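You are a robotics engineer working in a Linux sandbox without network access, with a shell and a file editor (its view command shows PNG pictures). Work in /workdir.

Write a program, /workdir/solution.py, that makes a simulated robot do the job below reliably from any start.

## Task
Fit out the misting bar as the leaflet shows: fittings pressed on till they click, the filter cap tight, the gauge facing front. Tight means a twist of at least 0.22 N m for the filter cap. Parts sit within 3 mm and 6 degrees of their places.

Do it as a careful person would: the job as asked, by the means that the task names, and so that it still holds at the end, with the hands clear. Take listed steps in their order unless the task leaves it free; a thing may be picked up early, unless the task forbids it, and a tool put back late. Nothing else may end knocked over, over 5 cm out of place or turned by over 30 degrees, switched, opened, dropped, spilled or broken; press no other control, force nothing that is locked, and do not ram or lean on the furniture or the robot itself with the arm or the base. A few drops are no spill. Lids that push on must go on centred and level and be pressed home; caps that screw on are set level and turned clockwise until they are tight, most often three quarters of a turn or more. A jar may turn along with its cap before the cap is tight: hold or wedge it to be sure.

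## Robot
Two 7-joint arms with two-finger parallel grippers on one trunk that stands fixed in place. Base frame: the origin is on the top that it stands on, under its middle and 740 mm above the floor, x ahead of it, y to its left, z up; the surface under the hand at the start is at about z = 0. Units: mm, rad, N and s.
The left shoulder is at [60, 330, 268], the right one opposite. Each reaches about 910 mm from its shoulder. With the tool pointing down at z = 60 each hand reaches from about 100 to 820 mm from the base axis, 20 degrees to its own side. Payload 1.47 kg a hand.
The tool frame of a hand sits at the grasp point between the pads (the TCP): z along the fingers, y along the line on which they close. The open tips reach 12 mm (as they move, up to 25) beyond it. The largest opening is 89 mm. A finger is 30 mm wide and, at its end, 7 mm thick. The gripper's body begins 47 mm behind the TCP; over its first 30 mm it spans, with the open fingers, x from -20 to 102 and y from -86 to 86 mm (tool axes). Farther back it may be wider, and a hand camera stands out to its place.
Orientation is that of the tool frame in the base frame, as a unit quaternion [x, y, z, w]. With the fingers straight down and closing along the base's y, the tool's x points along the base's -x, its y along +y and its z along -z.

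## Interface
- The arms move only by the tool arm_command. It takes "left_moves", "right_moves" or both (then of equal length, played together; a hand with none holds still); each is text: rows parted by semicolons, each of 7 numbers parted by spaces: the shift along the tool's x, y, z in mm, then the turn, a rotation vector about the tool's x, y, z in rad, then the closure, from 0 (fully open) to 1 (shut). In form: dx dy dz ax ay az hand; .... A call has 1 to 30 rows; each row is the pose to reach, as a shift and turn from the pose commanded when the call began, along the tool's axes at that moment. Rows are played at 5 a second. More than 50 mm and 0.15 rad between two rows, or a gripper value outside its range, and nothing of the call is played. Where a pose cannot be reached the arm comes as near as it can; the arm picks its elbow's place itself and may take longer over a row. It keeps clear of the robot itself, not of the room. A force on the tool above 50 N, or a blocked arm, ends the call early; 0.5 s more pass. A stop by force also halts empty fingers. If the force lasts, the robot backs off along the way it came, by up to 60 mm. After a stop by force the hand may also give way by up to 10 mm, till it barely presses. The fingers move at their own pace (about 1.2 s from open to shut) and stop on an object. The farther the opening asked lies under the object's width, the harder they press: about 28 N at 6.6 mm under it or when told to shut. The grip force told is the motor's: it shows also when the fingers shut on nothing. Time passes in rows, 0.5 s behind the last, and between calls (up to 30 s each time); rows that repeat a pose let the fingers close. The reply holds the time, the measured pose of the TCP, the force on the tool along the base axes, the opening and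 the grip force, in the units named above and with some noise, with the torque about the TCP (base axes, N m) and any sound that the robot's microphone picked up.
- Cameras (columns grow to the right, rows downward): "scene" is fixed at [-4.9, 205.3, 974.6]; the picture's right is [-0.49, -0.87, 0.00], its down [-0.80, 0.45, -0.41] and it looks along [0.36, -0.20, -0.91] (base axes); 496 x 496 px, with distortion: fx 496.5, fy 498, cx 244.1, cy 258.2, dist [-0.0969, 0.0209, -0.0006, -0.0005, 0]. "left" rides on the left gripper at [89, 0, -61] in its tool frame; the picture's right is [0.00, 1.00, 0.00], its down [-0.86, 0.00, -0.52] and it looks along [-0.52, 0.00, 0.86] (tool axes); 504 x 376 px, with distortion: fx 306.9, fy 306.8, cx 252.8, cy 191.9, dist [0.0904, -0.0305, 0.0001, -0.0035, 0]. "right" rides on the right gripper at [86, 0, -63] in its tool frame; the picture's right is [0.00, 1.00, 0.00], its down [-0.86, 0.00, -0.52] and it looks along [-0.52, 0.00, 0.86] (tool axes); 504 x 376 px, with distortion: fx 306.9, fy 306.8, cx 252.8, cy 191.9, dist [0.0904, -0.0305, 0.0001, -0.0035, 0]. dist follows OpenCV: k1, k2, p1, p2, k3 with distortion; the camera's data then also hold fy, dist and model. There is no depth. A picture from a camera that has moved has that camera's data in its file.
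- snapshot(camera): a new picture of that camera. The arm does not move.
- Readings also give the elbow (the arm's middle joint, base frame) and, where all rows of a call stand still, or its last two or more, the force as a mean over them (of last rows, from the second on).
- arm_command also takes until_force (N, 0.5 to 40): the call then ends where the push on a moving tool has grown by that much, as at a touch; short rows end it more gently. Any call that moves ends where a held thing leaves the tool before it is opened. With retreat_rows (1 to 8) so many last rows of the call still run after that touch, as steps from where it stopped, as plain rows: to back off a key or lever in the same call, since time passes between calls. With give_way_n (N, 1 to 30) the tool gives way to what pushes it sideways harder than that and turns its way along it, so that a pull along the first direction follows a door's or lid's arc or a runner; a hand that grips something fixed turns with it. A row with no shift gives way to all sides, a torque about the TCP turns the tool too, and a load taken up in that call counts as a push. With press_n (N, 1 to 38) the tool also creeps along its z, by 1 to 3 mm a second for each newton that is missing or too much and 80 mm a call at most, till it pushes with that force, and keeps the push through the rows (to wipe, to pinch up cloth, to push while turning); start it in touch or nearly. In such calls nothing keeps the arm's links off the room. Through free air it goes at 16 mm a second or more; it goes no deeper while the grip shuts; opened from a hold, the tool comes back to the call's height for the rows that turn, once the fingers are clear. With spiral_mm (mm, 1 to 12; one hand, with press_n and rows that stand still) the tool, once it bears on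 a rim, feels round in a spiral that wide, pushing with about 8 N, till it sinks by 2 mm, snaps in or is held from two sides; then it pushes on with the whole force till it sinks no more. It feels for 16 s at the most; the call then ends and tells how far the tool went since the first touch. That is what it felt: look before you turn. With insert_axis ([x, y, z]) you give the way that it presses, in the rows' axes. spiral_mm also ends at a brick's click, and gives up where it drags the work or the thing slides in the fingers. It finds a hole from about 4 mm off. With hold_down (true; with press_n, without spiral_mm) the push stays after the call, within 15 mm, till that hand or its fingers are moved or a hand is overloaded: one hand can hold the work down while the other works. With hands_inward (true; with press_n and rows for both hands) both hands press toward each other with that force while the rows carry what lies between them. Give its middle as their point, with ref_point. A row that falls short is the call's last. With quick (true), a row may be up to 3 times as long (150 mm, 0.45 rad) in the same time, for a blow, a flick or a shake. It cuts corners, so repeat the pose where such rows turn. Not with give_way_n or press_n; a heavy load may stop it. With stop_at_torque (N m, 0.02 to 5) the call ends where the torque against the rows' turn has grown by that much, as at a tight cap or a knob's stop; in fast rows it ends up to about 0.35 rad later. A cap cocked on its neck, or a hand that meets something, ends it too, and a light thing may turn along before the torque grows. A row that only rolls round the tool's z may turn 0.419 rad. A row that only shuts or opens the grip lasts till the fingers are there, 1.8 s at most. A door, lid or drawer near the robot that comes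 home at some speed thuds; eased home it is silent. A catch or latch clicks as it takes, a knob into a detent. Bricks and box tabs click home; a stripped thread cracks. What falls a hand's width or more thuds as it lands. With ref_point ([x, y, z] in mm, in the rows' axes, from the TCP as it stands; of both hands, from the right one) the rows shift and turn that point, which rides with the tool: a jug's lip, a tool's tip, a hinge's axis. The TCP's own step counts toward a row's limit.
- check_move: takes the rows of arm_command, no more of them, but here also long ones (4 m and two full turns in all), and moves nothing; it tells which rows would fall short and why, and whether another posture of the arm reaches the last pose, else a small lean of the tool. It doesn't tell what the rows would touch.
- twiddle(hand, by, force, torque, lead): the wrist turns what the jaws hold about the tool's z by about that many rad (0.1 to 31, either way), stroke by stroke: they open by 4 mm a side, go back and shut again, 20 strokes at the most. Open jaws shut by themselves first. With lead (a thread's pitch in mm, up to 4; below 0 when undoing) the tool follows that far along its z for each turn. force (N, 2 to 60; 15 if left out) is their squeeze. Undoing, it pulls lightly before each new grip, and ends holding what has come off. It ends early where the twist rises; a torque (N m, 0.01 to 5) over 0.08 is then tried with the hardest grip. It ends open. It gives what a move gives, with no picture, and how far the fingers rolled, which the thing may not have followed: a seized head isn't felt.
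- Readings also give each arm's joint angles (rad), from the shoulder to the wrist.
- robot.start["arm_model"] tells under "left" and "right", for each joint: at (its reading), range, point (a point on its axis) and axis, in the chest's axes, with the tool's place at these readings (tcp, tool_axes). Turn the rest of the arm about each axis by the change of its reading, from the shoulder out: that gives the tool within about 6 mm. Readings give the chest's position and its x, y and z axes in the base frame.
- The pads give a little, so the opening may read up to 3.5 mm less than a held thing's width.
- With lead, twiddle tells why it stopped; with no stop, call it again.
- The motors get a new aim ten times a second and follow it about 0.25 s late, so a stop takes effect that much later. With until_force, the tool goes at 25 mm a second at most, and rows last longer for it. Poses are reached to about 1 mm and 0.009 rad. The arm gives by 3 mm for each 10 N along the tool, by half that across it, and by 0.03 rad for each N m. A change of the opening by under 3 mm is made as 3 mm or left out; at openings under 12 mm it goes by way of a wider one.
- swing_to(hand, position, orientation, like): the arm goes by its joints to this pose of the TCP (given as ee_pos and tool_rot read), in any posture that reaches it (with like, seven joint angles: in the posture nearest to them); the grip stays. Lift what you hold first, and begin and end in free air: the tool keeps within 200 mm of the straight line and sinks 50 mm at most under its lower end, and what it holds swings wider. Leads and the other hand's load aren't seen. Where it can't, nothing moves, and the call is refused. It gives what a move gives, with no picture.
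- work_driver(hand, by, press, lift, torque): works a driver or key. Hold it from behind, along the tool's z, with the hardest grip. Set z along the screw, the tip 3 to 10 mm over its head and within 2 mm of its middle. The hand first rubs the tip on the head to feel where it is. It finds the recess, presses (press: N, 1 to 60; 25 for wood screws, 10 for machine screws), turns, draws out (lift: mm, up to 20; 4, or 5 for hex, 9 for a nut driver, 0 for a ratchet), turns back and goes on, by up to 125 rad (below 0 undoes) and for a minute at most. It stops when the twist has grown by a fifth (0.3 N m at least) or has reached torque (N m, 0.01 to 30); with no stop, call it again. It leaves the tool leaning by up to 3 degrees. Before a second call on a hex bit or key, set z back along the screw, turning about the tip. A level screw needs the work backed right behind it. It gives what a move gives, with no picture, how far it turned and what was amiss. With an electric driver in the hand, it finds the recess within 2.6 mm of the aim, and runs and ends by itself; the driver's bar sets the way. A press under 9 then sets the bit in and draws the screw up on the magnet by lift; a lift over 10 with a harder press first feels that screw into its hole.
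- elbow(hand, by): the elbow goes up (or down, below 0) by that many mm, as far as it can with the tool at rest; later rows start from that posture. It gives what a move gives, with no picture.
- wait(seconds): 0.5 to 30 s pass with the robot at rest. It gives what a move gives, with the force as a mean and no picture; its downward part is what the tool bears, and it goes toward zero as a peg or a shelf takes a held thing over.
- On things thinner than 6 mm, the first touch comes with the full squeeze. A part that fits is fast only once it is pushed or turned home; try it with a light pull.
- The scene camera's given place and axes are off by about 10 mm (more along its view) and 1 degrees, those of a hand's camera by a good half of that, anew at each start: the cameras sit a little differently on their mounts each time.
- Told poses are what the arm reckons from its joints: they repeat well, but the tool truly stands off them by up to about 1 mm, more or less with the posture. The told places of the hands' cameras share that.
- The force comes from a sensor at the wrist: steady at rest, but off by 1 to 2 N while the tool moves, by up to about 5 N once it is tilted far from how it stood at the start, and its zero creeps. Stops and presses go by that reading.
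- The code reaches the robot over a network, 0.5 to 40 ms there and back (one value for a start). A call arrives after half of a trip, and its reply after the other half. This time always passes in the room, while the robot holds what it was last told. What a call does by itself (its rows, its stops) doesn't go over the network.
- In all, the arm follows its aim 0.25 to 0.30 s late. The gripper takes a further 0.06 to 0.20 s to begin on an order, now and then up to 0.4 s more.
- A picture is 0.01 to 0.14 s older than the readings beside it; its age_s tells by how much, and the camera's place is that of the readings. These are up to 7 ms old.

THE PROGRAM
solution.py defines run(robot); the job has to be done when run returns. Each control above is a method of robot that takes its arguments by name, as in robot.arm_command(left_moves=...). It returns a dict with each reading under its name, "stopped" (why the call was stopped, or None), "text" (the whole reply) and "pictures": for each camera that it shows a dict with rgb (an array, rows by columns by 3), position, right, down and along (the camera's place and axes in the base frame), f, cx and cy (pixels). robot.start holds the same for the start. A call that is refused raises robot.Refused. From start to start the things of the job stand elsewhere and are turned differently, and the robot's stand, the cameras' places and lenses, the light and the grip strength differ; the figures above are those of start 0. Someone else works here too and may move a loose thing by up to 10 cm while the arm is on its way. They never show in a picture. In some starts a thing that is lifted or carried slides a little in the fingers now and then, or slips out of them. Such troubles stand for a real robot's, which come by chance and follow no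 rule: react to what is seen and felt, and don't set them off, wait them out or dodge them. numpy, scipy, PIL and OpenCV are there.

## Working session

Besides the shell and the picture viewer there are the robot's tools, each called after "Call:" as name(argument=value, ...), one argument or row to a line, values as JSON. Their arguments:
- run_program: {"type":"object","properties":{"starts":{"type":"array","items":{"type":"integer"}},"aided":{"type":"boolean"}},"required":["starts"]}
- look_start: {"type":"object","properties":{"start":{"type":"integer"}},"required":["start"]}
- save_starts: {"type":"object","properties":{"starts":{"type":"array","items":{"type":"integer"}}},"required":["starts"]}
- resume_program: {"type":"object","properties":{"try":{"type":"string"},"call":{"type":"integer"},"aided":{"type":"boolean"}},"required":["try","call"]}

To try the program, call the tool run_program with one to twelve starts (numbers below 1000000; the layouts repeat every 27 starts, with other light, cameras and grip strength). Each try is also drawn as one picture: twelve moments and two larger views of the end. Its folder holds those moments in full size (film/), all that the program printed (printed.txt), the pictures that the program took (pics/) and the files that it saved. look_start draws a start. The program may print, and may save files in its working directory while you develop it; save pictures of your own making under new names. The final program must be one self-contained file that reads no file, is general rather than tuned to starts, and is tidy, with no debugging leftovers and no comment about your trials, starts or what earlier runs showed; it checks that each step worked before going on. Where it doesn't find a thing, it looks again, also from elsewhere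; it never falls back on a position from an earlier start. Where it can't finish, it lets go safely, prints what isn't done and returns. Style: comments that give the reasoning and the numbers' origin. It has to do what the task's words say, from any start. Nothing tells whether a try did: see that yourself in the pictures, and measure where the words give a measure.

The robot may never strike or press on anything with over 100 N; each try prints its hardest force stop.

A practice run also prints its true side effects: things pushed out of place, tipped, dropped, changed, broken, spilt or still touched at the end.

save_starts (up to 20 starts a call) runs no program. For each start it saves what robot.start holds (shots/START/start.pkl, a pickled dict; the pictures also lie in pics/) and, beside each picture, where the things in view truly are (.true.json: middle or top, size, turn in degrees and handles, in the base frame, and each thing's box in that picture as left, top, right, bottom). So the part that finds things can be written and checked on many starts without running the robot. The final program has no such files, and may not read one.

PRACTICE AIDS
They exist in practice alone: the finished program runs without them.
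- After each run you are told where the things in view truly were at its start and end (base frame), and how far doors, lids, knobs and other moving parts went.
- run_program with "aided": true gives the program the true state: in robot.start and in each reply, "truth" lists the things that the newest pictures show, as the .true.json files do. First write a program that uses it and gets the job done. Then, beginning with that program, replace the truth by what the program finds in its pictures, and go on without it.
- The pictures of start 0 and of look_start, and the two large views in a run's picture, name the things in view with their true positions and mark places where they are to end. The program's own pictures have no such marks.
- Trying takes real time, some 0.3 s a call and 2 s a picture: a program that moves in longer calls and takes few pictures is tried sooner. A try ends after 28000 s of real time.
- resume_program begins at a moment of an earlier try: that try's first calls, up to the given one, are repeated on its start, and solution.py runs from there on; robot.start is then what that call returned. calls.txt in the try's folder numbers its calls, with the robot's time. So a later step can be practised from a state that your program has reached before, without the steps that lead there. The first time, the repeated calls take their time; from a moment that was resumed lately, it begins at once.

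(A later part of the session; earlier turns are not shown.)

```bash
cd /workdir && cat tools/tr.sh; grep -n "no longer\|did not close" runs/041_start22/trace.txt runs/041_start238/trace.txt runs/041_start49/trace.txt | cut -c1-200; sed -n 1,200p tools/hook.py | head -130
```

```text
#!/bin/bash
# tr.sh RUN FROM TO [all]
f=$(ls -d /workdir/runs/$1*|head -1)/trace.txt
if [ -n "$4" ]; then pat="^$"; else pat="swing\|snapshot\|still_there(\|check_grasp(\|spot(\|set_down("; fi
awk -v a=$2 -v b=$3 '$1>=a && $1<=b' $f | grep -v "$pat" | sed 's/ c *[0-9]* / /; s/  */ /g; s/arm_c //; s/; the commanded pose is now the measured one//' | cut -c1-190
runs/041_start22/trace.txt:432: 238 t 481.9 c   86     take XX Setback: the fingers did not close on the green nozzle as planned
runs/041_start22/trace.txt:433: 238 t 481.9 c   86   mount XX Setback: the fingers did not close on the green nozzle as planned
runs/041_start22/trace.txt:434: 238 t 481.9 c   86   PRINT green nozzle: the fingers did not close on the green nozzle as planned
runs/041_start22/trace.txt:831: 462 t 893.5 c  137     take XX Moved: no longer in place: cap
runs/041_start22/trace.txt:832: 462 t 893.5 c  137   mount XX Moved: no longer in place: cap
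runs/041_start22/trace.txt:833: 462 t 893.5 c  137   PRINT stopper: no longer in place: cap
runs/041_start22/trace.txt:947: 523 t1015.6 c  149     take XX Moved: no longer in place: gauge
runs/041_start22/trace.txt:948: 523 t1015.6 c  149   mount XX Moved: no longer in place: gauge
runs/041_start22/trace.txt:949: 523 t1015.6 c  149   PRINT screen: no longer in place: gauge
runs/041_start22/trace.txt:1396: 800 t1564.6 c  205     take XX Moved: no longer in place: gauge
runs/041_start22/trace.txt:1397: 800 t1564.6 c  205   mount XX Moved: no longer in place: gauge
runs/041_start22/trace.txt:1398: 800 t1564.6 c  205   PRINT gauge: no longer in place: gauge
runs/041_start238/trace.txt:934: 538 t 994.3 c  133     take XX Moved: no longer in place: cap
runs/041_start238/trace.txt:935: 538 t 994.3 c  133   mount XX Moved: no longer in place: cap
runs/041_start238/trace.txt:936: 538 t 994.3 c  133   PRINT screen: no longer in place: cap
runs/041_start49/trace.txt:432: 238 t 493.6 c   86     take XX Setback: the fingers did not close on the green nozzle as planned
runs/041_start49/trace.txt:433: 238 t 493.6 c   86   mount XX Setback: the fingers did not close on the green nozzle as planned
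runs/041_start49/trace.txt:434: 238 t 493.6 c   86   PRINT green nozzle: the fingers did not close on the green nozzle as planned


# ======== development tracing (not part of the final program)
import pickle as _pickle, time as _time, traceback as _tb
_LOG, _DEPTH, _OUT, _T = [], [0], open("trace.txt", "w"), [0.0]
_NAMES = {'cap': 'filter cap', 'tap': 'tap grip', 'coupling': 'hose coupling', 'gauge': 'pressure gauge', 'screen': 'filter screen', 'stopper': 'end stopper', 'stand': 'misting bar stand', 'leaflet': 'leaflet'}
for _c in ('red', 'green', 'yellow'):
    _NAMES[_c + ' riser'] = _c + ' riser pipe'; _NAMES[_c + ' nozzle'] = _c + ' mist nozzle'
_TRUTH, _BENCH = {}, []
def _v(a, n=1): return "[" + " ".join(f"{x:.{n}f}" for x in np.ravel(a)) + "]"
def _say(s):
    _OUT.write(f"{len(_LOG):4d} t{_T[0]:6.1f} c{_time.process_time():5.0f} " + "  " * _DEPTH[0] + s + "\n"); _OUT.flush()
def _short(a):
    if isinstance(a, Thing): return a.name
    if isinstance(a, Hand): return a.side
    if isinstance(a, Way):
        t = a.frame @ a.hold.tool
        return f"<{a.hand.side[0]} c{a.cost:.1f} phi{angle(a.hold.tool[:3,2],-UP)/DEG:.0f} lean{angle(t[:3,2],-UP)/DEG:.0f}{'u' if t[2,0]>0 else 'd'} w{a.hold.width:.0f} o{a.opening:.0f} h{a.hold.cost:.1f} q{_v(a.joints)}>"
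    if isinstance(a, (bool, np.bool_, str)) or a is None: return str(a)
    if isinstance(a, (int, float)): return f"{a:.2f}"
    if isinstance(a, np.ndarray) and a.shape == (4, 4): return "@" + _v(a[:3, 3])
    if isinstance(a, np.ndarray) and a.size <= 7: return _v(a)
    if isinstance(a, (list, tuple)) and len(a) < 13: return "(" + ",".join(map(_short, a)) + ")"
    return "."
def _err(thing, frame):
    t = _TRUTH.get(_NAMES.get(thing.name))
    if frame is None or t is None: return ""
    if thing.name == 'stand': return f" err{_v(frame[:2,3]-t['centre'][:2])} yaw{(heading(frame[:3,0])/DEG-t['yaw']+180)%360-180:.1f}"
    if thing.flat: return ""
    return f" err{_v(carry(frame,thing.shape.middle)-t['centre'])} tilt {angle(frame[:3,2],UP)/DEG:.1f}/{t.get('tilt')}"
def _state(b):
    h = b.hand
    return dict(corr={x.side: x.correction.copy() for x in b.hands}, held=h.part and (h.part.name, h.grasp.copy(), tuple(h.hold)), hand=h.side, floor=b.floor,
                casts={x.side: np.median(x.casts, 0) if x.casts else None for x in b.hands}, opening={x.side: x.opening for x in b.hands},
                poses={t.name: None if t.pose is None else t.pose.copy() for t in (b.stand, b.leaflet, *b.parts)}, done=dict(_DONE),
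                mounted={t.name: None if t.mounted is None else t.mounted.copy() for t in b.parts},
                boards=[(None if t.pose is None else t.pose.copy(), t.shape.slabs[1][2][1] * 2) for t in b.boards])
def _keep(f):
    def fit_out(self, part):
        _STATES[part.name] = dict(_state(self), call=len(_LOG), clutter=self.clutter[0].shape.balls, mount={x.side: x.mount for x in self.hands})
        _pickle.dump(_STATES, open("states.pkl", "wb"))
        r = f(self, part)
        if r: _DONE[part.name] = part.mounted.copy()
        return r
    return fit_out
_STATES, _DONE = {}, {}
Fitter.fit_out = _keep(Fitter.fit_out)
_init = Fitter.__init__
def _init2(self, robot):
    _init(self, robot); _BENCH[:] = [self]
Fitter.__init__ = _init2
class Spy:
    def __init__(s, robot): s._r, s.start, s.Refused = robot, robot.start, robot.Refused
    def __getattr__(s, name):
        f = getattr(s._r, name)
        def call(**k):
            try: r = f(**k)
            except s.Refused as e:
                _LOG.append((name, k, str(e))); _say(f"!! {name} refused: {e}"); raise
            _LOG.append((name, k, {**r, 'pictures': {c: {n: v for n, v in p.items() if n != 'rgb'} for c, p in (r.get('pictures') or {}).items()}}))
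            _T[0] = r.get('t', _T[0])
            if name == 'snapshot':
                if _BENCH: _LOG[-1][2]['state'] = _state(_BENCH[0])
                tr = r.get('truth') or []
                for t in (tr.get('things', []) if isinstance(tr, dict) else tr): _TRUTH[t['name']] = t
                _say(f". snapshot #{sum(l[0]=='snapshot' for l in _LOG)} {k['camera']}")
            elif name != 'check_move':
                h = k.get('hand') or ('left' if 'left_moves' in k else 'right')
                rows = k.get(h + '_moves', '').split(';')
                opt = {n: v for n, v in k.items() if n not in ('left_moves', 'right_moves', 'hand', 'position', 'orientation', 'like', 'insert_axis')}
                _say(f". {name[:5]} {h[0]} n{len(rows)} {opt or ''} p{_v(r[h+'_ee_pos'])} f{_v(r[h+'_contact_force'])} tz{r[h+'_wrist_torque'][2]:.2f} g{r[h+'_finger_gap']:.1f}"
                     + (f" q{_v(r[h+'_joint angles'])}" if name == 'swing_to' else "") + (f" STOP {r['stopped']}" if r.get('stopped') else "") + (f" HEARD {r['heard']}" if r.get('heard') else ""))
            return r
        return call
def _trace(cls, names):
    for name in names.split():
        if not hasattr(cls, name): continue
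        def wrap(f, name=name):
            def g(self, *a, **k):
                _say(f"{name}({', '.join(map(_short, a))})"); _DEPTH[0] += 1
                try: r = f(self, *a, **k)
                except Exception as e:
                    _DEPTH[0] -= 1; _say(f"{name} XX {type(e).__name__}: {e}"); raise
                _DEPTH[0] -= 1
                extra = ""
                if name == 'find': a = (0, a[0])
                if name in ('spot', 'still_there', 'find'): extra = _err(a[1], a[1].pose) + (" at" + _v(a[1].middle, 0) if a[1].pose is not None else "")
                if name == 'sight_load': extra = _err(self.hand.part, self.hand.pose @ self.hand.grasp) if self.hand.part else ''
                if r is not None or extra: _say(f"{name} -> {_short(r)}{extra}")
                return r
            return g
        setattr(cls, name, wrap(getattr(cls, name)))
_trace(Fitter, "survey adjust_camera spot find still_there take sight_load start_thread in_seat bring_over let_go lay_down insert lay_out mount touch_top press grip_to_turn come_over screw_on read_dial face_front recover seated fit_out inspect set_down free_hand catch_up")
def _watch(name, show):
    f = globals()[name]
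    def g(*a):
        r = f(*a); _say(f"{name}: {show(a, r)}"); return r
    globals()[name] = g
_watch('locate_load', lambda a, r: f"views {len(a[0])} score {r[1]:.2f} foot{_v(r[0][:3,3]-a[2][:3,3])} tilt {angle(r[0][:3,2],a[2][:3,2])/DEG:.1f} each{_v([agreement([v],a[1].shape,r[0])[0] for v in a[0]],2)} doubt {doubt(a[0],a[1].shape,r[0]):.2f}")
_print = print
def print(*a):
    _say("PRINT " + " ".join(map(str, a))); _print(*a)
_run = run
def run(robot):
    try: _run(Spy(robot))
    except BaseException:
        _say(_tb.format_exc()); raise
    finally:
        _pickle.dump(({**robot.start, 'pictures': {c: {n: v for n, v in p.items() if n != 'rgb'} for c, p in robot.start['pictures'].items()}}, _LOG), open("log.pkl", "wb"))
```

```bash
cd /workdir && cat src/f_bench.py
```

```text
# --------------------------------------------------------------------------------------
# Knowing the table: the first survey, and keeping up with things that get moved.
# --------------------------------------------------------------------------------------

# Heights that the hands stay over while things are unaccounted for: the leaflet, the
# stand with its tallest riser and nozzle, and a riser in its rack.
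OVER_LEAFLET, OVER_STAND, OVER_PARTS = 270.0, 210.0, 145.0
# How far a thing at rest may be from where it was seen: if it was left alone, and if nudged.
STAYED, NUDGED = np.array([2, 2, 1e-3, 1e-6, 1e-6, 0.5]), np.array([4, 4, 1e-3, 1e-6, 1e-6, 3])  # turns in mm at its far end
# The least merit of a real find. Steel scores low, and white has many look-alikes.
ENOUGH_MERIT = {"gauge": 0.3, "screen": 0.3, "stopper": 0.5, "leaflet": 0.33}


def believable(thing, score):
    return score > ENOUGH_MERIT.get(thing.name, 0.38)


class Bench:
    """The two hands and all that is known of the table. One hand works at a time."""

    def __init__(self, robot):
        self.robot, self.link = robot, Link(robot)
        self.hands = [Hand(side, self.link) for side in ("left", "right")]
        self.hand = self.hands[1]  # the one at work
        self.stand, self.boards, self.leaflet, self.parts = make_things()
        self.clutter, self.floor = [], OVER_LEAFLET
        self.steady = set()  # things that were doubted at a glance and then found where they were

    def things(self, *but):
        everything = (self.stand, self.leaflet, *self.boards, *self.clutter, *self.parts)
        return [thing for thing in everything if thing.pose is not None and thing not in but]

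    def other(self, hand):
        return self.hands[hand is self.hands[0]]

    def space(self, hand, *but, parked=True):
        """What a hand has to keep clear of, with the other arm at rest or else where it is."""
        other = self.other(hand)
        joints = other.rest_posture() if parked else other.joints
        return Space(self.things(*but), floor=self.floor, arm=other.as_obstacle(joints))

    def park(self, hand):
        """Takes an arm to its rest; where there is no way, it first goes back the way it came."""
        while np.abs(hand.rest_posture() - hand.joints).max() > 0.2:
            space = self.space(hand, parked=False)
            if not (hand.travel(hand.rest_posture(), space) or hand.step_back(space)):
                raise Setback(f"the {hand.side} arm finds no way to its rest")
        hand.trail.clear()

    def go(self, hand, joints):
        """Makes a hand the one at work and takes it to a posture; returns whether it got there."""
        self.park(self.other(hand))
        self.hand = hand
        return hand.travel(joints, self.space(hand))

    def snap(self, hand):
        return View(self.robot.snapshot(camera=hand.side)["pictures"][hand.side], hand, self.hand)

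    def look(self, hand, target, distance, count=1, dislike=lambda sights: 0):
        """Up to `count` pictures of a point from above and from different sides, from farther off if need be."""
        views, target = [], np.asarray(target, float)

        def rating(sights):
            alike = [np.maximum(0.7 - angle(sights, target - view.eye), 0) for view in views]
            slant = angle(sights, -UP)
            return np.where(slant < 53 * DEG, 1.5 * slant ** 2 + dislike(sights) + 5 * np.max(alike, 0, initial=0), np.inf)

        for _ in range(count):
            postures = (joints for farther in (1, 1.2, 1.45)
                        for joints in hand.viewpoints(LOOKING_DOWN, target, [distance * farther], self.space(hand), rating))
            if any(self.go(hand, joints) for joints in postures):
                views.append(self.snap(hand))
        return views

    def side_views(self, earlier):
        """Postures in which the idle hand sees the working hand's load well: from low down and
        from a new side, past that hand and the stand, and not against the leaflet's drawings."""
        hand, watcher = self.hand, self.other(self.hand)
        points = carry(hand.pose @ hand.grasp, hand.part.inside[::3, :3])
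        target = (points.mean(0) + (hand.pose @ hand.grasp)[:3, 3]) / 2
        gripper = Shape([block("none", corners[0], corners[-1]) for corners in np.sort(hand_corners(hand.gap), axis=1)])

        def meets(shape, frame, eye, reach=1):
            return struck(shape, carry(inverse(frame), eye), carry(inverse(frame), points), reach)

        def rating(sights):
            slant = angle(sights, -UP)
            cost = np.where((slant > 40 * DEG) & (slant < 76 * DEG), ((slant - 63 * DEG) / (20 * DEG)) ** 2, np.inf)
            for k in np.flatnonzero(np.isfinite(cost)):
                eye = target - 250 * sights[k]
                cost[k] += 5 * np.mean(meets(gripper, hand.pose, eye) | meets(self.stand.shape, self.stand.pose, eye))
                cost[k] += np.mean(meets(self.leaflet.shape, self.leaflet.pose, eye, 4))
            for view in earlier:
                alike = sights @ unit(target - view.eye)
                cost += np.where(alike < 0.97, (2 if view.hand is hand else 4) * alike ** 4, np.inf)
            return cost

        return watcher.viewpoints(LOOKING_ACROSS, target, [225, 290, 370], self.space(watcher, parked=False), rating)

    def watch(self, earlier):
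        """One more picture of the load, by the idle hand; None if that gets nowhere."""
        watcher = self.other(self.hand)
        for _ in range(2):  # from its rest it may get to a side that it can't get to directly
            if any(watcher.travel(joints, self.space(watcher, parked=False)) for joints in self.side_views(earlier)):
                return self.snap(watcher)
            self.park(watcher)

    def look_with_either(self, target, distance, count=1, **options):
        """The same by the hand at work, unless it cannot, or is empty and the other much nearer."""
        far = [length(hand.chain.shoulder - target) - 200 * (hand is self.hand) - 1000 * bool(hand.part) for hand in self.hands]
        for k in np.argsort(far):
            views = self.look(self.hands[k], target, distance, count, **options)
            if views:
                return views
        return []

    def spot(self, views, thing, place=None, radius=190):
        """Searches the pictures for a thing, near a place or all over; returns whether it is found."""
        area = () if place is None else (np.maximum(place[:2] - radius, (80, -800)), place[:2] + radius)
        guess, thing.pose = thing.pose, None
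        self.restack()
        frame, score = search(views, thing, self.things(), guess, *area) if views else (None, 0)
        if believable(thing, score):
            thing.pose = frame
            self.restack()
        return thing.pose is not None

    def restack(self):
        """What is mounted goes with the stand."""
        for part in self.parts:
            if part.mounted is not None:
                part.pose = None if self.stand.pose is None else self.stand.pose @ part.mounted

    def find(self, thing):
        """Looks for a thing where it should be, then round that place, then over the whole table."""
        close = 320 if thing.flat else 230
        if thing.pose is not None:
            thing.whereabouts = thing.middle
            views = self.look_with_either(thing.middle, close, 3)
            frame, score = settle(views, thing, thing.pose, self.things(thing))
            if believable(thing, score) and apart(thing, frame, thing.pose) < 8:
                thing.pose = frame
            else:
                self.spot(views, thing, thing.whereabouts, 60)
        self.restack()
        floor = self.floor
        places = [thing.whereabouts] * (thing.whereabouts is not None) + [np.array([300., y, 0]) for y in (150, -150, 420, -420)]
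        try:
            for place in places:
                if thing.pose is None:
                    self.floor = max(floor, OVER_STAND if thing.flat else OVER_PARTS)
                    # The aim is a little different each time, so that a second search sees more.
                    views = self.look_with_either((place + RANDOM.uniform(-25, 25, 3)) * [1, 1, 0], RANDOM.uniform(330, 380), 3)
                    self.follow_boards(views, thing)
                    if self.spot(views, thing, place, 230):
                        self.floor, place = floor, thing.middle
                        self.spot(self.look_with_either(place, close, 3) + views, thing, place, 190 if thing.flat else 60)
        finally:
            self.floor = floor
        if thing.pose is None:
            raise Lost(f"the {thing.name} is nowhere to be seen")

    def follow_boards(self, views, sought):
        """A part that has left its place may have taken its board along."""
        for board in self.boards * (not sought.flat):
            before, (share, shown) = board.pose, agreement(views, board.shape, board.pose)
            if shown > 1.2 and share < 0.35 and not self.spot(views, board, board.middle, 200):
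                board.pose = before

    def catch_up(self, things):
        """Looks for things that may have left their places, the large ones first. A part that
        is lost holds up only its own step."""
        for thing in sorted(things, key=lambda thing: not thing.flat):
            before = thing.pose
            if thing.flat and before is not None:
                thing.whereabouts, thing.pose = thing.middle, None
            try:
                self.find(thing)
                if before is not None and apart(thing, thing.pose, before) < 4:
                    self.steady.add(thing)
            except Lost:
                if thing.flat:
                    raise

    def still_there(self, view, thing, trust):
        """Fits a thing anew where it was last seen, and takes over that share of the change.
        False if the picture shows that place without it."""
        others, reach = self.things(thing), length(thing.shape.corners - thing.shape.middle).max()
        fits = []
        for spread in (STAYED, NUDGED):
            frame = fit([view], thing.shape, thing.pose, spread / [1, 1, 1, 1, 1, reach], others)
            fits.append((frame, *agreement([view], thing.shape, frame, others)))
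        frame, share, shown = fits[int(fits[1][1] > fits[0][1] + 0.1)]
        if share > MATCHED and (thing.flat or apart(thing, frame, thing.pose) < 5):
            thing.pose = blend(thing.pose, frame, trust)
            self.restack()
            return True
        return shown < 0.5 or thing in self.steady

    def check_surroundings(self, place, focus):
        """One picture from where the hand is, to see that the things near a place are still there.
        For the part in focus it counts a little less than the many pictures before it."""
        view = self.snap(self.hand)
        loose = [part for part in self.parts if part.pose is not None and part.mounted is None]
        near = [thing for thing in [self.stand, *loose] if length(thing.middle - place) < (260 if thing.flat else 130)]
        moved = [thing for thing in near if not self.still_there(view, thing, (thing is focus) * (1 if thing.flat else 0.3))]
        if moved:
            raise Moved(moved)
        return view

    def sightings(self, views):
        """The poses that single pictures give the stand, best first. Till the cameras are
        calibrated, pictures from different sides disagree too much to be used together."""
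        found = sorted(((view, *sight_stand(view, self.stand)) for view in views), key=lambda f: -f[2])
        return [(view, frame) for view, frame, score in found if score > 0.4]

    def locate_stand(self, views):
        for y in (0, 250, -250, None):
            for _, frame in self.sightings(views):
                self.stand.pose = levelled(frame)
                return
            views = [] if y is None else self.look_with_either((300, y, 0), 460, 2)
        raise Lost("the stand is nowhere to be seen")

    def adjust_camera(self, hand):
        """Calibrates a hand's camera on the stand; returns the pictures."""
        for _ in range(3):
            sightings = self.sightings(self.look(hand, self.stand.middle, 290, 5))
            views = [view for view, _ in sightings]
            if len(views) >= 3:
                reconcile(hand, sightings, self.stand)
                calibrate(hand, views, [self.stand])
                if all(agreement([view], self.stand.shape, self.stand.pose)[0] > 0.3 for view in views):
                    return views
            hand.correction = pose()
            self.locate_stand(views[-1:])
        raise Lost(f"the {hand.side} camera's pictures of the stand don't agree")

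    def survey(self):
        """Finds the large things from high up, then each camera's true place, then the parts."""
        for hand in self.hands:
            hand.rise(350 - hand.pose[2, 3])
        views = [view for hand in self.hands[::-1] for y in (480, 250, 0) for view in self.look(hand, (360, y * hand.outward, 0), 480)]
        self.locate_stand(views)
        if not self.spot(views, self.leaflet, np.array([560, self.stand.pose[1, 3]]), 300):
            self.leaflet.whereabouts = self.stand.middle + 280 * X
            self.find(self.leaflet)
        for hand, board in zip(self.hands, self.boards):
            if not self.spot(views, board, self.stand.middle + 330 * hand.outward * Y, 200):
                self.find(board)
        self.boards.sort(key=lambda board: -board.middle[1])  # they look alike, and a wide search finds either
        self.clutter, self.floor = [find_clutter(views, self.things())], OVER_PARTS
        for hand, board in zip(self.hands, self.boards):
            own = self.adjust_camera(hand) + self.look(hand, board.middle, 380, 4)
            choose_rack(own[-4:], board)
            calibrate(hand, own, [self.stand, board])
            hand.calibrated = True
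            views += own
        self.clutter, middle = [], self.leaflet.middle[:2]
        self.leaflet.pose, _ = search(views, self.leaflet, self.things(), self.leaflet.pose, middle - 200, middle + 200)
        self.clutter = [find_clutter(views, self.things())]
        for part in self.parts:
            self.spot(views, part)
        self.floor = 0.0
        # The tilt of a part that an edge props up takes a closer look.
        self.catch_up([part for part in self.parts if part.pose is None or not self.at_rest(part)])

    def at_rest(self, part):
        resting = laid_down(part, part.pose, Space(self.things(part)))
        return resting is not None and apart(part, resting, part.pose) < 0.5
```

```bash
cd /workdir && for a in "041_start22 456 478" "041_start22 518 536" "041_start22 785 812" "041_start238 532 552" "041_start22 228 250"; do echo "== $a"; tools/tr.sh $a all | grep -v "\. swing\|\. arm_c\|\. left\|\. l \|\. r " | cut -c1-170 | head -40; done
```

```text
== 041_start22 456 478
 456 t 879.3 fit_out -> True
 456 t 879.3 fit_out(stopper)
 456 t 879.3 mount(stopper)
 456 t 879.3 take(stopper, <l c6.0 phi45 lean55u w15 o27 h3.4 q[0.4 0.2 1.0 2.5 -2.2 0.7 2.6]>)
 460 t 888.9 . snapshot #102 left
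 460 t 888.9 still_there(., cap, 0.00)
 460 t 888.9 still_there -> True err[1.0 -1.2 -0.4] tilt 0.0/0 at[293 -161 22]
 460 t 888.9 still_there(., stopper, 0.30)
 460 t 888.9 still_there -> True err[0.7 -0.4 -0.9] tilt 99.8/99 at[231 -174 19]
 462 t 893.5 . snapshot #103 left
 462 t 893.5 still_there(., cap, 0.00)
 462 t 893.5 still_there -> False err[-30.0 -57.2 -0.4] tilt 0.0/0 at[293 -161 22]
 462 t 893.5 still_there(., stopper, 0.30)
 462 t 893.5 still_there -> True err[0.7 -0.2 -0.9] tilt 99.8/99 at[231 -174 19]
 462 t 893.5 take XX Moved: no longer in place: cap
 462 t 893.5 mount XX Moved: no longer in place: cap
 462 t 893.5 PRINT stopper: no longer in place: cap
 462 t 893.5 recover(stopper, .)
 462 t 893.5 free_hand()
 464 t 895.6 catch_up((cap))
 464 t 895.6 find(cap)
 470 t 909.8 . snapshot #104 right
 472 t 911.5 . snapshot #105 right
 474 t 913.4 . snapshot #106 right
 474 t 913.4 spot((.,.,.), cap, [293.0 -161.2 21.6], 60.00)
 474 t 913.4 spot -> True err[1.0 0.3 0.2] tilt 0.0/0 at[332 -91 22]
 474 t 913.4 find -> None err[1.0 0.3 0.2] tilt 0.0/0 at[332 -91 22]
 474 t 913.4 find(stopper)
 476 t 916.1 . snapshot #107 right
 478 t 918.0 . snapshot #108 right
== 041_start22 518 536
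 518 t 999.1 fit_out -> True
 518 t 999.1 fit_out(screen)
 518 t 999.1 mount(screen)
 518 t 999.1 take(screen, <r c2.5 phi0 lean0u w24 o37 h1.4 q[0.4 -0.3 0.0 2.6 -0.0 0.8 -1.0]>)
 521 t1008.5 . snapshot #117 right
 521 t1008.5 still_there(., cap, 0.00)
 521 t1008.5 still_there -> True err[1.0 0.3 0.2] tilt 0.0/0 at[332 -91 22]
 521 t1008.5 still_there(., gauge, 0.00)
 521 t1008.5 still_there -> True err[0.9 -0.9 -1.2] tilt 0.0/0 at[375 -143 46]
 521 t1008.5 still_there(., screen, 0.30)
 521 t1008.5 still_there -> True err[1.2 -0.3 -0.9] tilt 0.0/0 at[382 -193 33]
 523 t1015.6 . snapshot #118 right
 523 t1015.6 still_there(., cap, 0.00)
 523 t1015.6 still_there -> True err[1.0 0.3 0.2] tilt 0.0/0 at[332 -91 22]
 523 t1015.6 still_there(., gauge, 0.00)
 523 t1015.6 still_there -> False err[0.9 -0.9 -1.2] tilt 0.0/0 at[375 -143 46]
 523 t1015.6 still_there(., screen, 0.30)
 523 t1015.6 still_there -> True err[0.9 -0.3 -0.9] tilt 0.0/0 at[382 -193 33]
 523 t1015.6 take XX Moved: no longer in place: gauge
 523 t1015.6 mount XX Moved: no longer in place: gauge
 523 t1015.6 PRINT screen: no longer in place: gauge
 523 t1015.6 recover(screen, .)
 523 t1015.6 free_hand()
 525 t1017.7 catch_up((gauge))
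 525 t1017.7 find(gauge)
 527 t1019.2 . snapshot #119 right
 529 t1021.7 . snapshot #120 right
 531 t1023.6 . snapshot #121 right
 531 t1023.6 find -> None err[0.9 -0.5 -1.1] tilt 0.0/0 at[375 -143 46]
 531 t1023.6 find(screen)
 533 t1026.4 . snapshot #122 right
 535 t1029.1 . snapshot #123 right
== 041_start22 785 812
 786 t1531.9 touch_top -> @[331.9 311.7 88.9]
 791 t1537.3 fit_out -> True
 791 t1537.3 fit_out(gauge)
 791 t1537.3 mount(gauge)
 791 t1537.3 read_dial(gauge)
 793 t1539.7 . snapshot #156 left
 795 t1542.1 . snapshot #157 left
 795 t1542.1 read_dial -> @[374.5 -142.5 9.6]
 795 t1542.1 take(gauge, <l c3.3 phi37 lean37d w20 o33 h1.1 q[1.4 0.3 -0.5 2.2 1.3 0.6 1.4]>)
 798 t1557.7 . snapshot #158 left
 798 t1557.7 still_there(., gauge, 0.30)
 798 t1557.7 still_there -> True err[0.4 -0.4 -1.4] tilt 0.2/0 at[374 -142 46]
 800 t1564.6 . snapshot #159 left
 800 t1564.6 still_there(., gauge, 0.30)
 800 t1564.6 still_there -> False err[0.4 -0.4 -1.4] tilt 0.2/0 at[374 -142 46]
 800 t1564.6 take XX Moved: no longer in place: gauge
 800 t1564.6 mount XX Moved: no longer in place: gauge
 800 t1564.6 PRINT gauge: no longer in place: gauge
 800 t1564.6 recover(gauge, .)
 800 t1564.6 free_hand()
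 802 t1566.8 catch_up((gauge))
 802 t1566.8 find(gauge)
 804 t1569.1 . snapshot #160 left
 806 t1572.3 . snapshot #161 left
 808 t1574.5 . snapshot #162 left
 808 t1574.5 find -> None err[0.6 0.1 -1.1] tilt 0.0/0 at[375 -142 46]
 808 t1574.5 mount(gauge)
 808 t1574.5 read_dial(gauge)
 810 t1576.5 . snapshot #163 left
 812 t1579.8 . snapshot #164 left
 812 t1579.8 read_dial -> @[373.3 -142.0 9.4]
 812 t1579.8 take(gauge, <l c3.4 phi37 lean37d w20 o33 h1.1 q[1.9 0.4 -1.0 2.2 1.4 0.6 1.4]>)
== 041_start238 532 552
 532 t 974.0 fit_out -> True
 532 t 974.0 fit_out(screen)
 532 t 974.0 mount(screen)
 532 t 974.0 take(screen, <r c2.6 phi0 lean0d w24 o37 h1.4 q[0.4 -0.3 0.0 2.6 0.0 0.8 1.7]>)
 538 t 994.3 . snapshot #116 right
 538 t 994.3 still_there(., cap, 0.00)
 538 t 994.3 still_there -> False err[-7.8 -78.2 -0.5] tilt 0.0/0 at[292 -162 21]
 538 t 994.3 still_there(., gauge, 0.00)
 538 t 994.3 still_there -> True err[0.6 -1.6 -0.8] tilt 0.0/0 at[375 -144 46]
 538 t 994.3 still_there(., screen, 0.30)
 538 t 994.3 still_there -> True err[0.6 -0.7 -0.6] tilt 0.0/0 at[382 -194 33]
 538 t 994.3 take XX Moved: no longer in place: cap
 538 t 994.3 mount XX Moved: no longer in place: cap
 538 t 994.3 PRINT screen: no longer in place: cap
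 538 t 994.3 recover(screen, .)
 538 t 994.3 free_hand()
 539 t 995.1 catch_up((cap))
 539 t 995.1 find(cap)
 541 t 996.6 . snapshot #117 right
 543 t 998.3 . snapshot #118 right
 545 t 999.7 . snapshot #119 right
 545 t 999.7 spot((.,.,.), cap, [292.2 -162.2 21.5], 60.00)
 545 t 999.7 spot -> True err[-0.1 0.3 -0.5] tilt 0.0/0 at[300 -84 22]
 545 t 999.7 find -> None err[-0.1 0.3 -0.5] tilt 0.0/0 at[300 -84 22]
 545 t 999.7 find(screen)
 547 t1002.6 . snapshot #120 right
 549 t1004.2 . snapshot #121 right
 551 t1006.2 . snapshot #122 right
 551 t1006.2 find -> None err[0.4 -0.1 -1.1] tilt 0.0/0 at[381 -193 33]
 551 t1006.2 mount(screen)
 551 t1006.2 take(screen, <r c2.5 phi0 lean0d w24 o37 h1.4 q[0.4 -0.3 0.0 2.6 -0.0 0.8 1.7]>)
== 041_start22 228 250
 229 t 452.4 fit_out -> True
 229 t 452.4 fit_out(green nozzle)
 229 t 452.4 mount(green nozzle)
 229 t 452.4 lay_out(green nozzle, inf, True)
 229 t 452.4 lay_out -> (<l c4.9 phi90 lean38u w32 o45 h1.9 q[-1.3 -0.7 1.0 2.9 0.2 1.3 2.4]>,.)
 229 t 452.4 take(green nozzle, <l c4.9 phi90 lean38u w32 o45 h1.9 q[-1.3 -0.7 1.0 2.9 0.2 1.3 2.4]>)
 233 t 473.8 . snapshot #62 left
 233 t 473.8 still_there(., stand, 0.00)
 233 t 473.8 still_there -> True err[0.9 -0.7] yaw-0.3 at[274 275 82]
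 233 t 473.8 still_there(., green nozzle, 0.30)
 233 t 473.8 still_there -> True err[0.2 1.1 -0.3] tilt 91.1/91 at[134 443 9]
 235 t 477.7 . snapshot #63 left
 235 t 477.7 still_there(., stand, 0.00)
 235 t 477.7 still_there -> True err[0.9 -0.7] yaw-0.3 at[274 275 82]
 235 t 477.7 still_there(., green nozzle, 0.30)
 235 t 477.7 still_there -> True err[0.1 1.1 -0.3] tilt 91.1/91 at[134 443 9]
 238 t 481.9 take XX Setback: the fingers did not close on the green nozzle as planned
 238 t 481.9 mount XX Setback: the fingers did not close on the green nozzle as planned
 238 t 481.9 PRINT green nozzle: the fingers did not close on the green nozzle as planned
 238 t 481.9 recover(green nozzle, .)
 238 t 481.9 free_hand()
 240 t 483.6 catch_up(())
 240 t 483.6 find(green nozzle)
 242 t 485.8 . snapshot #64 left
 244 t 488.1 . snapshot #65 left
 246 t 489.9 . snapshot #66 left
 246 t 489.9 find -> None err[-0.2 1.2 -0.3] tilt 91.1/91 at[134 443 9]
 246 t 489.9 mount(green nozzle)
 246 t 489.9 lay_out(green nozzle, inf, True)
 246 t 489.9 lay_out -> (<l c4.3 phi120 lean30d w18 o24 h1.8 q[-1.2 -0.5 0.0 2.9 0.1 1.3 0.4]>,.)
 246 t 489.9 take(green nozzle, <l c4.3 phi120 lean30d w18 o24 h1.8 q[-1.2 -0.5 0.0 2.9 0.1 1.3 0.4]>)
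 249 t 509.9 . snapshot #67 left
 249 t 509.9 still_there(., stand, 0.00)
 249 t 509.9 still_there -> True err[0.9 -0.7] yaw-0.3 at[274 275 82]
 249 t 509.9 still_there(., green nozzle, 0.30)
 249 t 509.9 still_there -> True err[-0.2 1.2 -0.3] tilt 91.1/91 at[134 443 9]
```

```bash
cd /workdir && for r in runs/041_*; do b=$(basename $r); mkdir -p data/states/$b; cp $r/states.pkl $r/log.pkl data/states/$b/; done; cat src/a_geometry.py src/b_kit.py
```

```text
import copy
from collections import namedtuple
from itertools import takewhile

import cv2
import numpy as np
from scipy import ndimage
from scipy.optimize import least_squares
from scipy.spatial import ConvexHull
from scipy.spatial.transform import Rotation

# --------------------------------------------------------------------------------------
# Geometry. A pose is a 4 x 4 matrix; every helper also takes stacks of them.
# --------------------------------------------------------------------------------------

X, Y, UP = np.eye(3)
DEG = np.pi / 180


class Setback(Exception):
    """A step did not go as planned; the caller looks again and tries anew."""


class Lost(Setback):
    """A thing can't be found anywhere."""


class Slipped(Setback):
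    """A part has left the fingers."""


class Moved(Setback):
    """Things are no longer where they were seen."""

    def __init__(self, things):
        super().__init__("no longer in place: " + ", ".join(thing.name for thing in things))
        self.things = things


def length(v):
    return np.linalg.norm(v, axis=-1)


def unit(v):
    return np.asarray(v, float) / np.maximum(length(v), 1e-9)[..., None]


def dot(a, b):
    return (a * b).sum(-1)


def angle(a, b):
    return np.arccos(np.clip(dot(unit(a), unit(b)), -1, 1))


def swivel(a, b):
    """The rotation vector of the shortest turn from one direction to another."""
    return unit(np.cross(a, b)) * angle(a, b)[..., None]


def pose(place=(0, 0, 0), axes=np.eye(3)):
    place, axes = np.asarray(place, float), np.asarray(axes, float)
    result = np.zeros(np.broadcast_shapes(place.shape[:-1], axes.shape[:-2]) + (4, 4))
    result[..., :3, :3], result[..., :3, 3], result[..., 3, 3] = axes, place, 1
    return result


def turn(axis, by):
    """The pose that turns about a unit axis through the origin (Rodrigues' formula)."""
    cross = np.cross(np.eye(3), axis)
    by = np.asarray(by, float)[..., None, None]
    return pose(axes=np.eye(3) + np.sin(by) * cross + (1 - np.cos(by)) * cross @ cross)


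def twist(step):
    """The pose of a shift (first three numbers) and a rotation vector (last three)."""
    step = np.asarray(step, float)
    return pose(step[..., :3], Rotation.from_rotvec(step[..., 3:].reshape(-1, 3)).as_matrix().reshape(*step.shape[:-1], 3, 3))


def about(pivot, step):
    """The same with the turn about a pivot."""
    return pose(pivot) @ twist(step) @ pose(np.negative(pivot))


def step_of(frame):
    """The inverse of twist()."""
    return np.concatenate([frame[..., :3, 3], Rotation.from_matrix(frame[..., :3, :3]).as_rotvec()], -1)


def inverse(frame):
    axes = np.swapaxes(frame[..., :3, :3], -1, -2)
    return pose(-(axes @ frame[..., :3, 3:])[..., 0], axes)


def carry(frame, points):
    """Points given in a frame, as seen from outside it."""
    points = np.asarray(points, float)
    if points.ndim == 1:
        return frame[..., :3, :3] @ points + frame[..., :3, 3]
    return points @ np.swapaxes(frame[..., :3, :3], -1, -2) + frame[..., None, :3, 3]


def blend(frame, other, share):
    """The pose that share of the way from one to another."""
    return frame @ twist(share * step_of(inverse(frame) @ other))


def raised(frame, height):
    return pose(np.multiply.outer(height, UP)) @ frame


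def heading(direction):
    return np.arctan2(direction[..., 1], direction[..., 0])


def levelled(frame):
    """The nearest pose that stands flat on the table."""
    return pose(frame[:3, 3] * [1, 1, 0]) @ turn(UP, heading(frame[:3, 0]))


def grid(*ranges):
    """Every combination of the values, one column for each range."""
    return [g.ravel() for g in np.meshgrid(*[np.asarray(r) for r in ranges], indexing="ij")]


def circle(count):
    return np.arange(count) * 2 * np.pi / count


def box_distance(points, low, high):
    """Distance from points to a box along the axes; below zero inside it."""
    out = np.maximum(low - points, points - high)
    return length(np.maximum(out, 0)) + np.minimum(out.max(-1), 0)


def box_corners(low, high):
    return np.column_stack(grid(*zip(low, high))).astype(float)


def swollen(corners, by):
    """The corners of a convex solid, moved out from its middle."""
    return corners + 1.5 * by * unit(corners - corners.mean(0))


def moved_balls(frames, balls):
    """Balls (x, y, z, radius) given in a frame, as seen from outside it."""
    centres = carry(frames, balls[:, :3])
    return np.concatenate([centres, np.broadcast_to(balls[:, 3:], centres.shape[:-1] + (1,))], -1)


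FINGERS_DOWN = pose(axes=np.diag([-1, 1, -1]))


def leaning_tools(yaws, leans, toward):
    """Tool orientations: fingers down, turned by a yaw, then leant toward a heading."""
    yaw, lean, way = grid(yaws, leans, toward)
    keep = (lean > 0) | (way == way[0])
    yaw, lean, way = yaw[keep], lean[keep], way[keep]
    return turn(UP, way) @ turn(Y, lean) @ turn(UP, yaw - way) @ FINGERS_DOWN


# --------------------------------------------------------------------------------------
# The things of the job, built from convex pieces. Sizes are the kit's, in mm, measured in
# calibrated pictures. A part's z runs from its foot (the end that goes on) to its top.
# --------------------------------------------------------------------------------------

COLOURS = ["red", "yellow", "green", "blue", "white", "brass", "metal", "steel", "black", "wood", "rack", "table", "none"]
RANDOM = np.random.default_rng(0)
SIDES = 24  # a round piece's facets: they stray from the circle by under 1 % of its radius


class Piece:
    """A convex solid between two polygons, with points along its edges."""

    def __init__(self, colour, lower, upper, spacing):
        self.colour, self.spacing, count = colour, spacing, len(lower)
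        self.corners = np.vstack([lower, upper])
        self.middle = self.corners.mean(0)
        after = np.roll(np.arange(count), -1)
        end = np.cross(lower[1] - lower[0], lower[2] - lower[1])
        normals = unit(np.vstack([np.cross(lower[after] - lower, upper - lower), end, end]))
        anchors = np.vstack([lower, lower[0], upper[0]])
        normals *= np.sign(dot(normals, anchors - self.middle))[:, None]
        self.planes = np.column_stack([normals, -dot(normals, anchors)])
        self.volume = cv2.contourArea(np.float32((lower - lower[0]) @ np.linalg.svd(end[None])[2][1:].T)) * length(upper.mean(0) - lower.mean(0))
        side = np.arange(count)
        start, stop = np.vstack([lower, upper, lower]), np.vstack([lower[after], upper[after], upper])
        faces = np.column_stack([np.tile(side, 3), np.r_[[count] * count, [count + 1] * count, (side - 1) % count]])
        shares = np.maximum(1, np.round(length(stop - start) / spacing)).astype(int)
        edge = np.repeat(np.arange(len(shares)), shares)
        along = np.concatenate([(np.arange(n) + 0.5) / n for n in shares])
        self.points = start[edge] + (stop - start)[edge] * along[:, None]
        self.tangents, self.normals = unit(stop - start)[edge], normals[faces[edge]]

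    def moved(self, frame):
        return Piece(self.colour, *np.split(carry(frame, self.corners), 2), self.spacing)


def drum(colour, z0, z1, r0, r1=None, frame=pose(), sides=SIDES):
    ring = np.column_stack([np.sin(circle(sides)), np.cos(circle(sides)), np.zeros(sides)])
    ends = [carry(frame, ring * r + UP * z) for z, r in ((z0, r0), (z1, r1 or r0))]
    return Piece(colour, *ends, spacing=2.0)


def block(colour, low, high, frame=pose()):
    corners = carry(frame, box_corners(low, high))
    return Piece(colour, corners[[0, 4, 6, 2]], corners[[1, 5, 7, 3]], spacing=8.0)


class Shape:
    """Pieces for the cameras; balls (x, y, z, radius) and slabs for keeping clear."""

    def __init__(self, pieces, balls=(), slabs=()):
        self.pieces, self.slabs = list(pieces), list(slabs)
        self.balls = np.reshape(balls, (-1, 4))
        self.colours = np.array([p.colour for p in pieces])
        self.owner = np.concatenate([[k] * len(p.points) for k, p in enumerate(pieces)])
        self.points, self.tangents, self.normals = (
            np.concatenate([getattr(p, name) for p in pieces]) for name in ("points", "tangents", "normals"))
        self.planes = np.array([np.resize(p.planes, (SIDES + 2, 4)) for p in pieces])
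        self.middles = np.array([p.middle for p in pieces])
        self.radii = np.array([length(p.corners - p.middle).max() for p in pieces])
        self.corners = np.vstack([p.corners for p in pieces])
        self.middle = (self.corners.min(0) + self.corners.max(0)) / 2

    def joined(self, other, frame):
        """This shape with another one fixed to it in a pose."""
        return Shape(self.pieces + [p.moved(frame) for p in other.pieces], [*self.balls, *moved_balls(frame, other.balls)], self.slabs)

    def rests(self):
        """The directions that point down when the shape rests on a level surface: those in
        which its centre of mass lies over a face of its hull. Spigots are thin-walled."""
        masses = [p.volume * (0.5 if np.isclose(p.corners[:, 0].max(), SPIGOT_RADIUS) else 1) for p in self.pieces]
        centre, planes = np.average(self.middles, 0, masses), ConvexHull(self.corners).equations
        feet = centre - planes[:, :3] * (planes @ np.r_[centre, 1])[:, None]
        return planes[(feet @ planes[:, :3].T + planes[:, 3]).max(1) < 1e-3, :3]

    def depth(self, points):
        """For each point and piece, how far inside the piece it lies (below zero: outside)."""
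        return -(self.planes[..., :3] @ points.T + self.planes[..., 3:]).max(1).T

    def spots(self, count):
        """Random points inside the coloured pieces, and as many in a shell round them."""
        coloured = [p for p in self.pieces if p.colour not in ("none", "steel") and p.volume > 30]
        shares = np.sqrt([p.volume for p in coloured])
        inside, shell = [], []
        for piece, share in zip(coloured, np.ceil(count * shares / shares.sum()).astype(int)):
            ends = RANDOM.choice(piece.points, (2, 8 * share))
            points = ends[0] + (ends[1] - ends[0]) * RANDOM.uniform(0.1, 0.3, (8 * share, 1))
            inside += [(*p, COLOURS.index(piece.colour)) for p in points[(self.depth(points) > 0.1).sum(1) < 2][:share]]
            out = unit(ends[0] - piece.middle)
            points = ends[0] + out * max(6, 0.1 * length(piece.corners - piece.middle).max())
            shell += [(*p, COLOURS.index(piece.colour)) for p in points[self.depth(points).max(1) < -3][:share]]
        return np.array(inside), np.array(shell)


def rod(start, stop, radius):
    """Balls in a row, close enough to stand for a rod."""
    count = 2 + int(length(np.subtract(stop, start)) / max(0.8 * radius, 4))
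    return [(*p, radius) for p in np.linspace(start, stop, count)]


def hoop(frame, radius, thickness):
    """Balls round the rim of a disc and one in its middle."""
    ring = np.column_stack([np.sin(circle(12)), np.cos(circle(12)), np.zeros(12)]) * (radius - thickness)
    return [(*p, thickness) for p in carry(frame, np.vstack([ring, [0, 0, 0]]))]


def slab(colour, low, high, frame=pose()):
    """A block that is kept clear of as a whole and, with balls of no size, by its edges."""
    piece = block(colour, low, high, frame)
    upper = piece.points[carry(inverse(frame), piece.points)[:, 2] > high[2] - 0.01]
    return piece, [(*p, 0) for p in upper], (frame, np.array(low, float), np.array(high, float))


def turned(profile):
    """A lathe-turned part from its sections (colour, from z, to z, radius[, upper radius])."""
    balls = []
    for _, z0, z1, *radii in profile:
        r = max(radii)
        if z1 - z0 < 1:
            continue
        if r > 11:
            balls += [b for z in np.linspace(min(z0 + 4, z1 - 4), z1 - 4, 1 + int((z1 - z0) / 10)) for b in hoop(pose(UP * z), r + 0.5, 5)]
        else:
            inset = min(0.5 * r, (z1 - z0) / 2)
            balls += rod(UP * (z0 + inset), UP * (z1 - inset), r + 0.3)
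    return Shape([drum(*section) for section in profile], balls)


RISERS = {"green": 126, "yellow": 101, "red": 76}
SPIGOT_RADIUS = 5.7


def riser_profile(colour, tall):
    return [(colour, 0, 16, SPIGOT_RADIUS), (colour, 16, 20, 10.3), (colour, 20, tall - 24, 6.4),
            ("black", tall - 24, tall - 11, 8.3), ("black", tall - 11, tall, 4.3)]


def nozzle_profile(colour):
    # The hexagon at the foot counts as round, midway between its flats and its corners.
    return [(colour, 0, 11.5, 8.9), (colour, 11.5, 17, 8.5), (colour, 17, 20.5, 8.5, 3), ("none", 20.5, 26, 1.3),
            (colour, 26, 30, 2, 8.5), (colour, 30, 32, 8.5)]


STOPPER = [("white", 0, 16, SPIGOT_RADIUS), ("white", 16, 21, 10.3), ("white", 21, 37, 7.5)]
SCREEN = [("black", -0.05, 0.5, 8), ("blue", 0, 6, 12), ("steel", 6, 44, 11.5), ("blue", 44, 50, 12), ("black", 49.5, 50.05, 8)]
CAP = [("blue", 0, 23.5, 24.2), ("blue", 23.5, 26, 24.2, 22)]
COUPLING = [("brass", 0, 22, 13.2), ("brass", 22, 34, 9.9), ("brass", 34, 54, 6.5, 5.5)]
GAUGE_STEM = [("brass", 0, 16, SPIGOT_RADIUS), ("brass", 16, 20, 8.5), ("brass", 20, 30, 6)]
DIAL = pose(UP * 51) @ turn(X, 90 * DEG)  # its z looks out of the face, along the gauge's -y


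def gauge_shape():
    stem = turned(GAUGE_STEM)
    dial = [drum(*section, 21, frame=DIAL) for section in (("metal", -10, -9), ("steel", -9, 9), ("metal", 9, 10))]
    balls = [b for z in (-5.5, 5.5) for b in hoop(DIAL @ pose(UP * z), 21.5, 5.5)]
    return Shape(stem.pieces + dial, [*stem.balls, *balls])


def tap_shape():
    # Six lobes, two of them along y, as in the leaflet's view from above.
    return Shape([drum("red", 0, 13, 17, sides=6), drum("red", 13, 16, 17, 14.5, sides=6)], hoop(pose(UP * 8), 17.5, 8.5))


# The stand's frame: the middle of its plate, x toward the bend, the front toward -y.
ROW = 36.0
RING_TOP = 52.3
RINGS = {"white": -120.0, "green": -50.0, "yellow": 20.0, "red": 90.0}
INLET, TAP_STEM, HOUSING, GAUGE_SOCKET = -120.0, -55.0, 25.0, 100.0


def stand_shape():
    plate, balls, plate_slab = slab("none", (-150, -65, 0), (150, 65, 4))
    posts = [(x, ROW, section) for colour, x in RINGS.items() for section in (
        ("none", 12, 44, 12), (colour, 44, RING_TOP, 12.85), ("black", RING_TOP - 0.3, RING_TOP + 0.02, 7.6))]
    posts += [(INLET, -ROW, ("none", 12, 44, 12)), (INLET, -ROW, ("brass", 44, 62, 6.9)),
              (TAP_STEM, -ROW, ("none", 12, 46, 14)), (TAP_STEM, -ROW, ("brass", 46, 57.5, 3.6)),
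              (HOUSING, -ROW, ("none", 12, 74, 18.5)), (GAUGE_SOCKET, -ROW, ("none", 12, RING_TOP, 13))]
    pieces = [plate]
    for x, y, section in posts:
        pieces.append(drum(*section, frame=pose((x, y, 0))))
        balls += [(x + u, y + v, z, r) for u, v, z, r in turned([section]).balls]
    for start, stop in (((-120, ROW), (135, ROW)), ((-120, -ROW), (135, -ROW)), ((135, -ROW), (135, ROW))):
        run = np.subtract(stop, start)
        pieces.append(drum("none", 0, length(run), 10, frame=pose((*start, 22)) @ turn(UP, heading(run)) @ turn(Y, 90 * DEG)))
        balls += rod((*start, 22), (*stop, 22), 14)  # the pipe with its clips
    return Shape(pieces, balls, [plate_slab])


BOARD_TOP, RACK_TOP, RACK_LENGTHS = 8.5, 26.3, (160, 130)
RACK_HOLES = [(80, y, RACK_TOP) for y in (-60, 0, 60, -45, 45)]  # of the long rack and of the short one


def board_shape(rack_length):
    """A board with the rack along its +x side."""
    parts = [slab("wood", (-120, -100, 0), (120, 100, BOARD_TOP)), slab("rack", (66, -rack_length / 2, BOARD_TOP), (94, rack_length / 2, RACK_TOP))]
    return Shape([p[0] for p in parts], parts[0][1] + parts[1][1], [p[2] for p in parts])


def leaflet_shape():
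    """A tent of card: the origin in the middle of its front edge, leaning back toward +x."""
    gable = np.array([(0., 0, 0), (193, 0, 0), (172, 0, 265)])
    _, balls, behind_sheet = slab("none", (0, -210, -170), (316, 210, 0), turn(Y, -57 * DEG))
    return Shape([Piece("metal", gable - 210 * Y, gable + 210 * Y, spacing=8.0)], balls, [behind_sheet])


class Thing:
    """A shape and where it stands, once that is known. A search for it starts from its
    `marks`: patches of some colour and width at some height over the table."""

    flat, squat, spigot = True, False, 0.0

    def __init__(self, name, shape, marks, yaws=circle(12), reaches=(12, 8, 5, 3)):
        self.name, self.marks, self.yaws, self.pose = name, marks, yaws, None
        self.reaches = reaches  # how many pixels off its edges are looked for, from the first fit to the last
        self.whereabouts = None  # where to look first when its pose is unknown
        self.reshape(shape)

    def reshape(self, shape):
        self.shape = shape
        self.inside, self.shell = shape.spots(240 if self.flat else 60) if self.marks else (None, None)

    @property
    def middle(self):
        return carry(self.pose, self.shape.middle)


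class Part(Thing):
    """A loose part. It may lie, lean or stand, on the table, on a board or in a rack."""

    flat = False

    def __init__(self, name, shape, colour, width, heights=(13, 30), more=()):
        super().__init__(name, shape, [(colour, width, height) for height in heights] + list(more), reaches=(6, 4, 3, 2))
        self.spigot = 16.0 if name in ("gauge", "stopper") or "riser" in name else 0.0
        # The turns about its axis that leave it the same, and those at which the pads may
        # close on it: the gauge has its faces and its rim.
        self.twins = turn(UP, circle({"gauge": 1, "tap": 6}.get(name, 24)))
        self.rolls = circle(4 if name == "gauge" else 1)
        if name == "screen":  # its two ends are alike
            self.twins = np.concatenate([self.twins, about(shape.middle, np.r_[0, 0, 0, np.pi * X]) @ self.twins])
        self.squat = name in ("cap", "tap")  # these lie on their foot
        self.rests = shape.rests()
        self.mounted = None  # its pose on the stand, while it is there but not yet fast
        self.holds = []


def make_things():
    stand = Thing("stand", stand_shape(), [("green", 22, 50)])
    boards = [Thing("board", board_shape(rack_length), [("wood", 150, 5)]) for rack_length in RACK_LENGTHS]
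    leaflet = Thing("leaflet", leaflet_shape(), [("metal", 200, 60)], np.linspace(-0.5, 0.5, 7), (40, 24, 12, 8, 5, 3))  # it faces its reader
    parts = [Part(f"{c} riser", turned(riser_profile(c, tall)), c, 16, (15, 50)) for c, tall in RISERS.items()]
    parts += [Part("cap", turned(CAP), "blue", 45, (30,)), Part("tap", tap_shape(), "red", 30, (15,)),
              Part("coupling", turned(COUPLING), "brass", 24, (17,)),
              Part("gauge", gauge_shape(), "brass", 14, (15, 33), [("metal", 30, 62)]),
              Part("screen", turned(SCREEN), "blue", 16, (16, 50, 58))]
    parts += [Part(f"{c} nozzle", turned(nozzle_profile(c)), c, 18, (14,)) for c in RISERS]
    parts += [Part("stopper", turned(STOPPER), "white", 18, (15,))]
    return stand, boards, leaflet, parts
```

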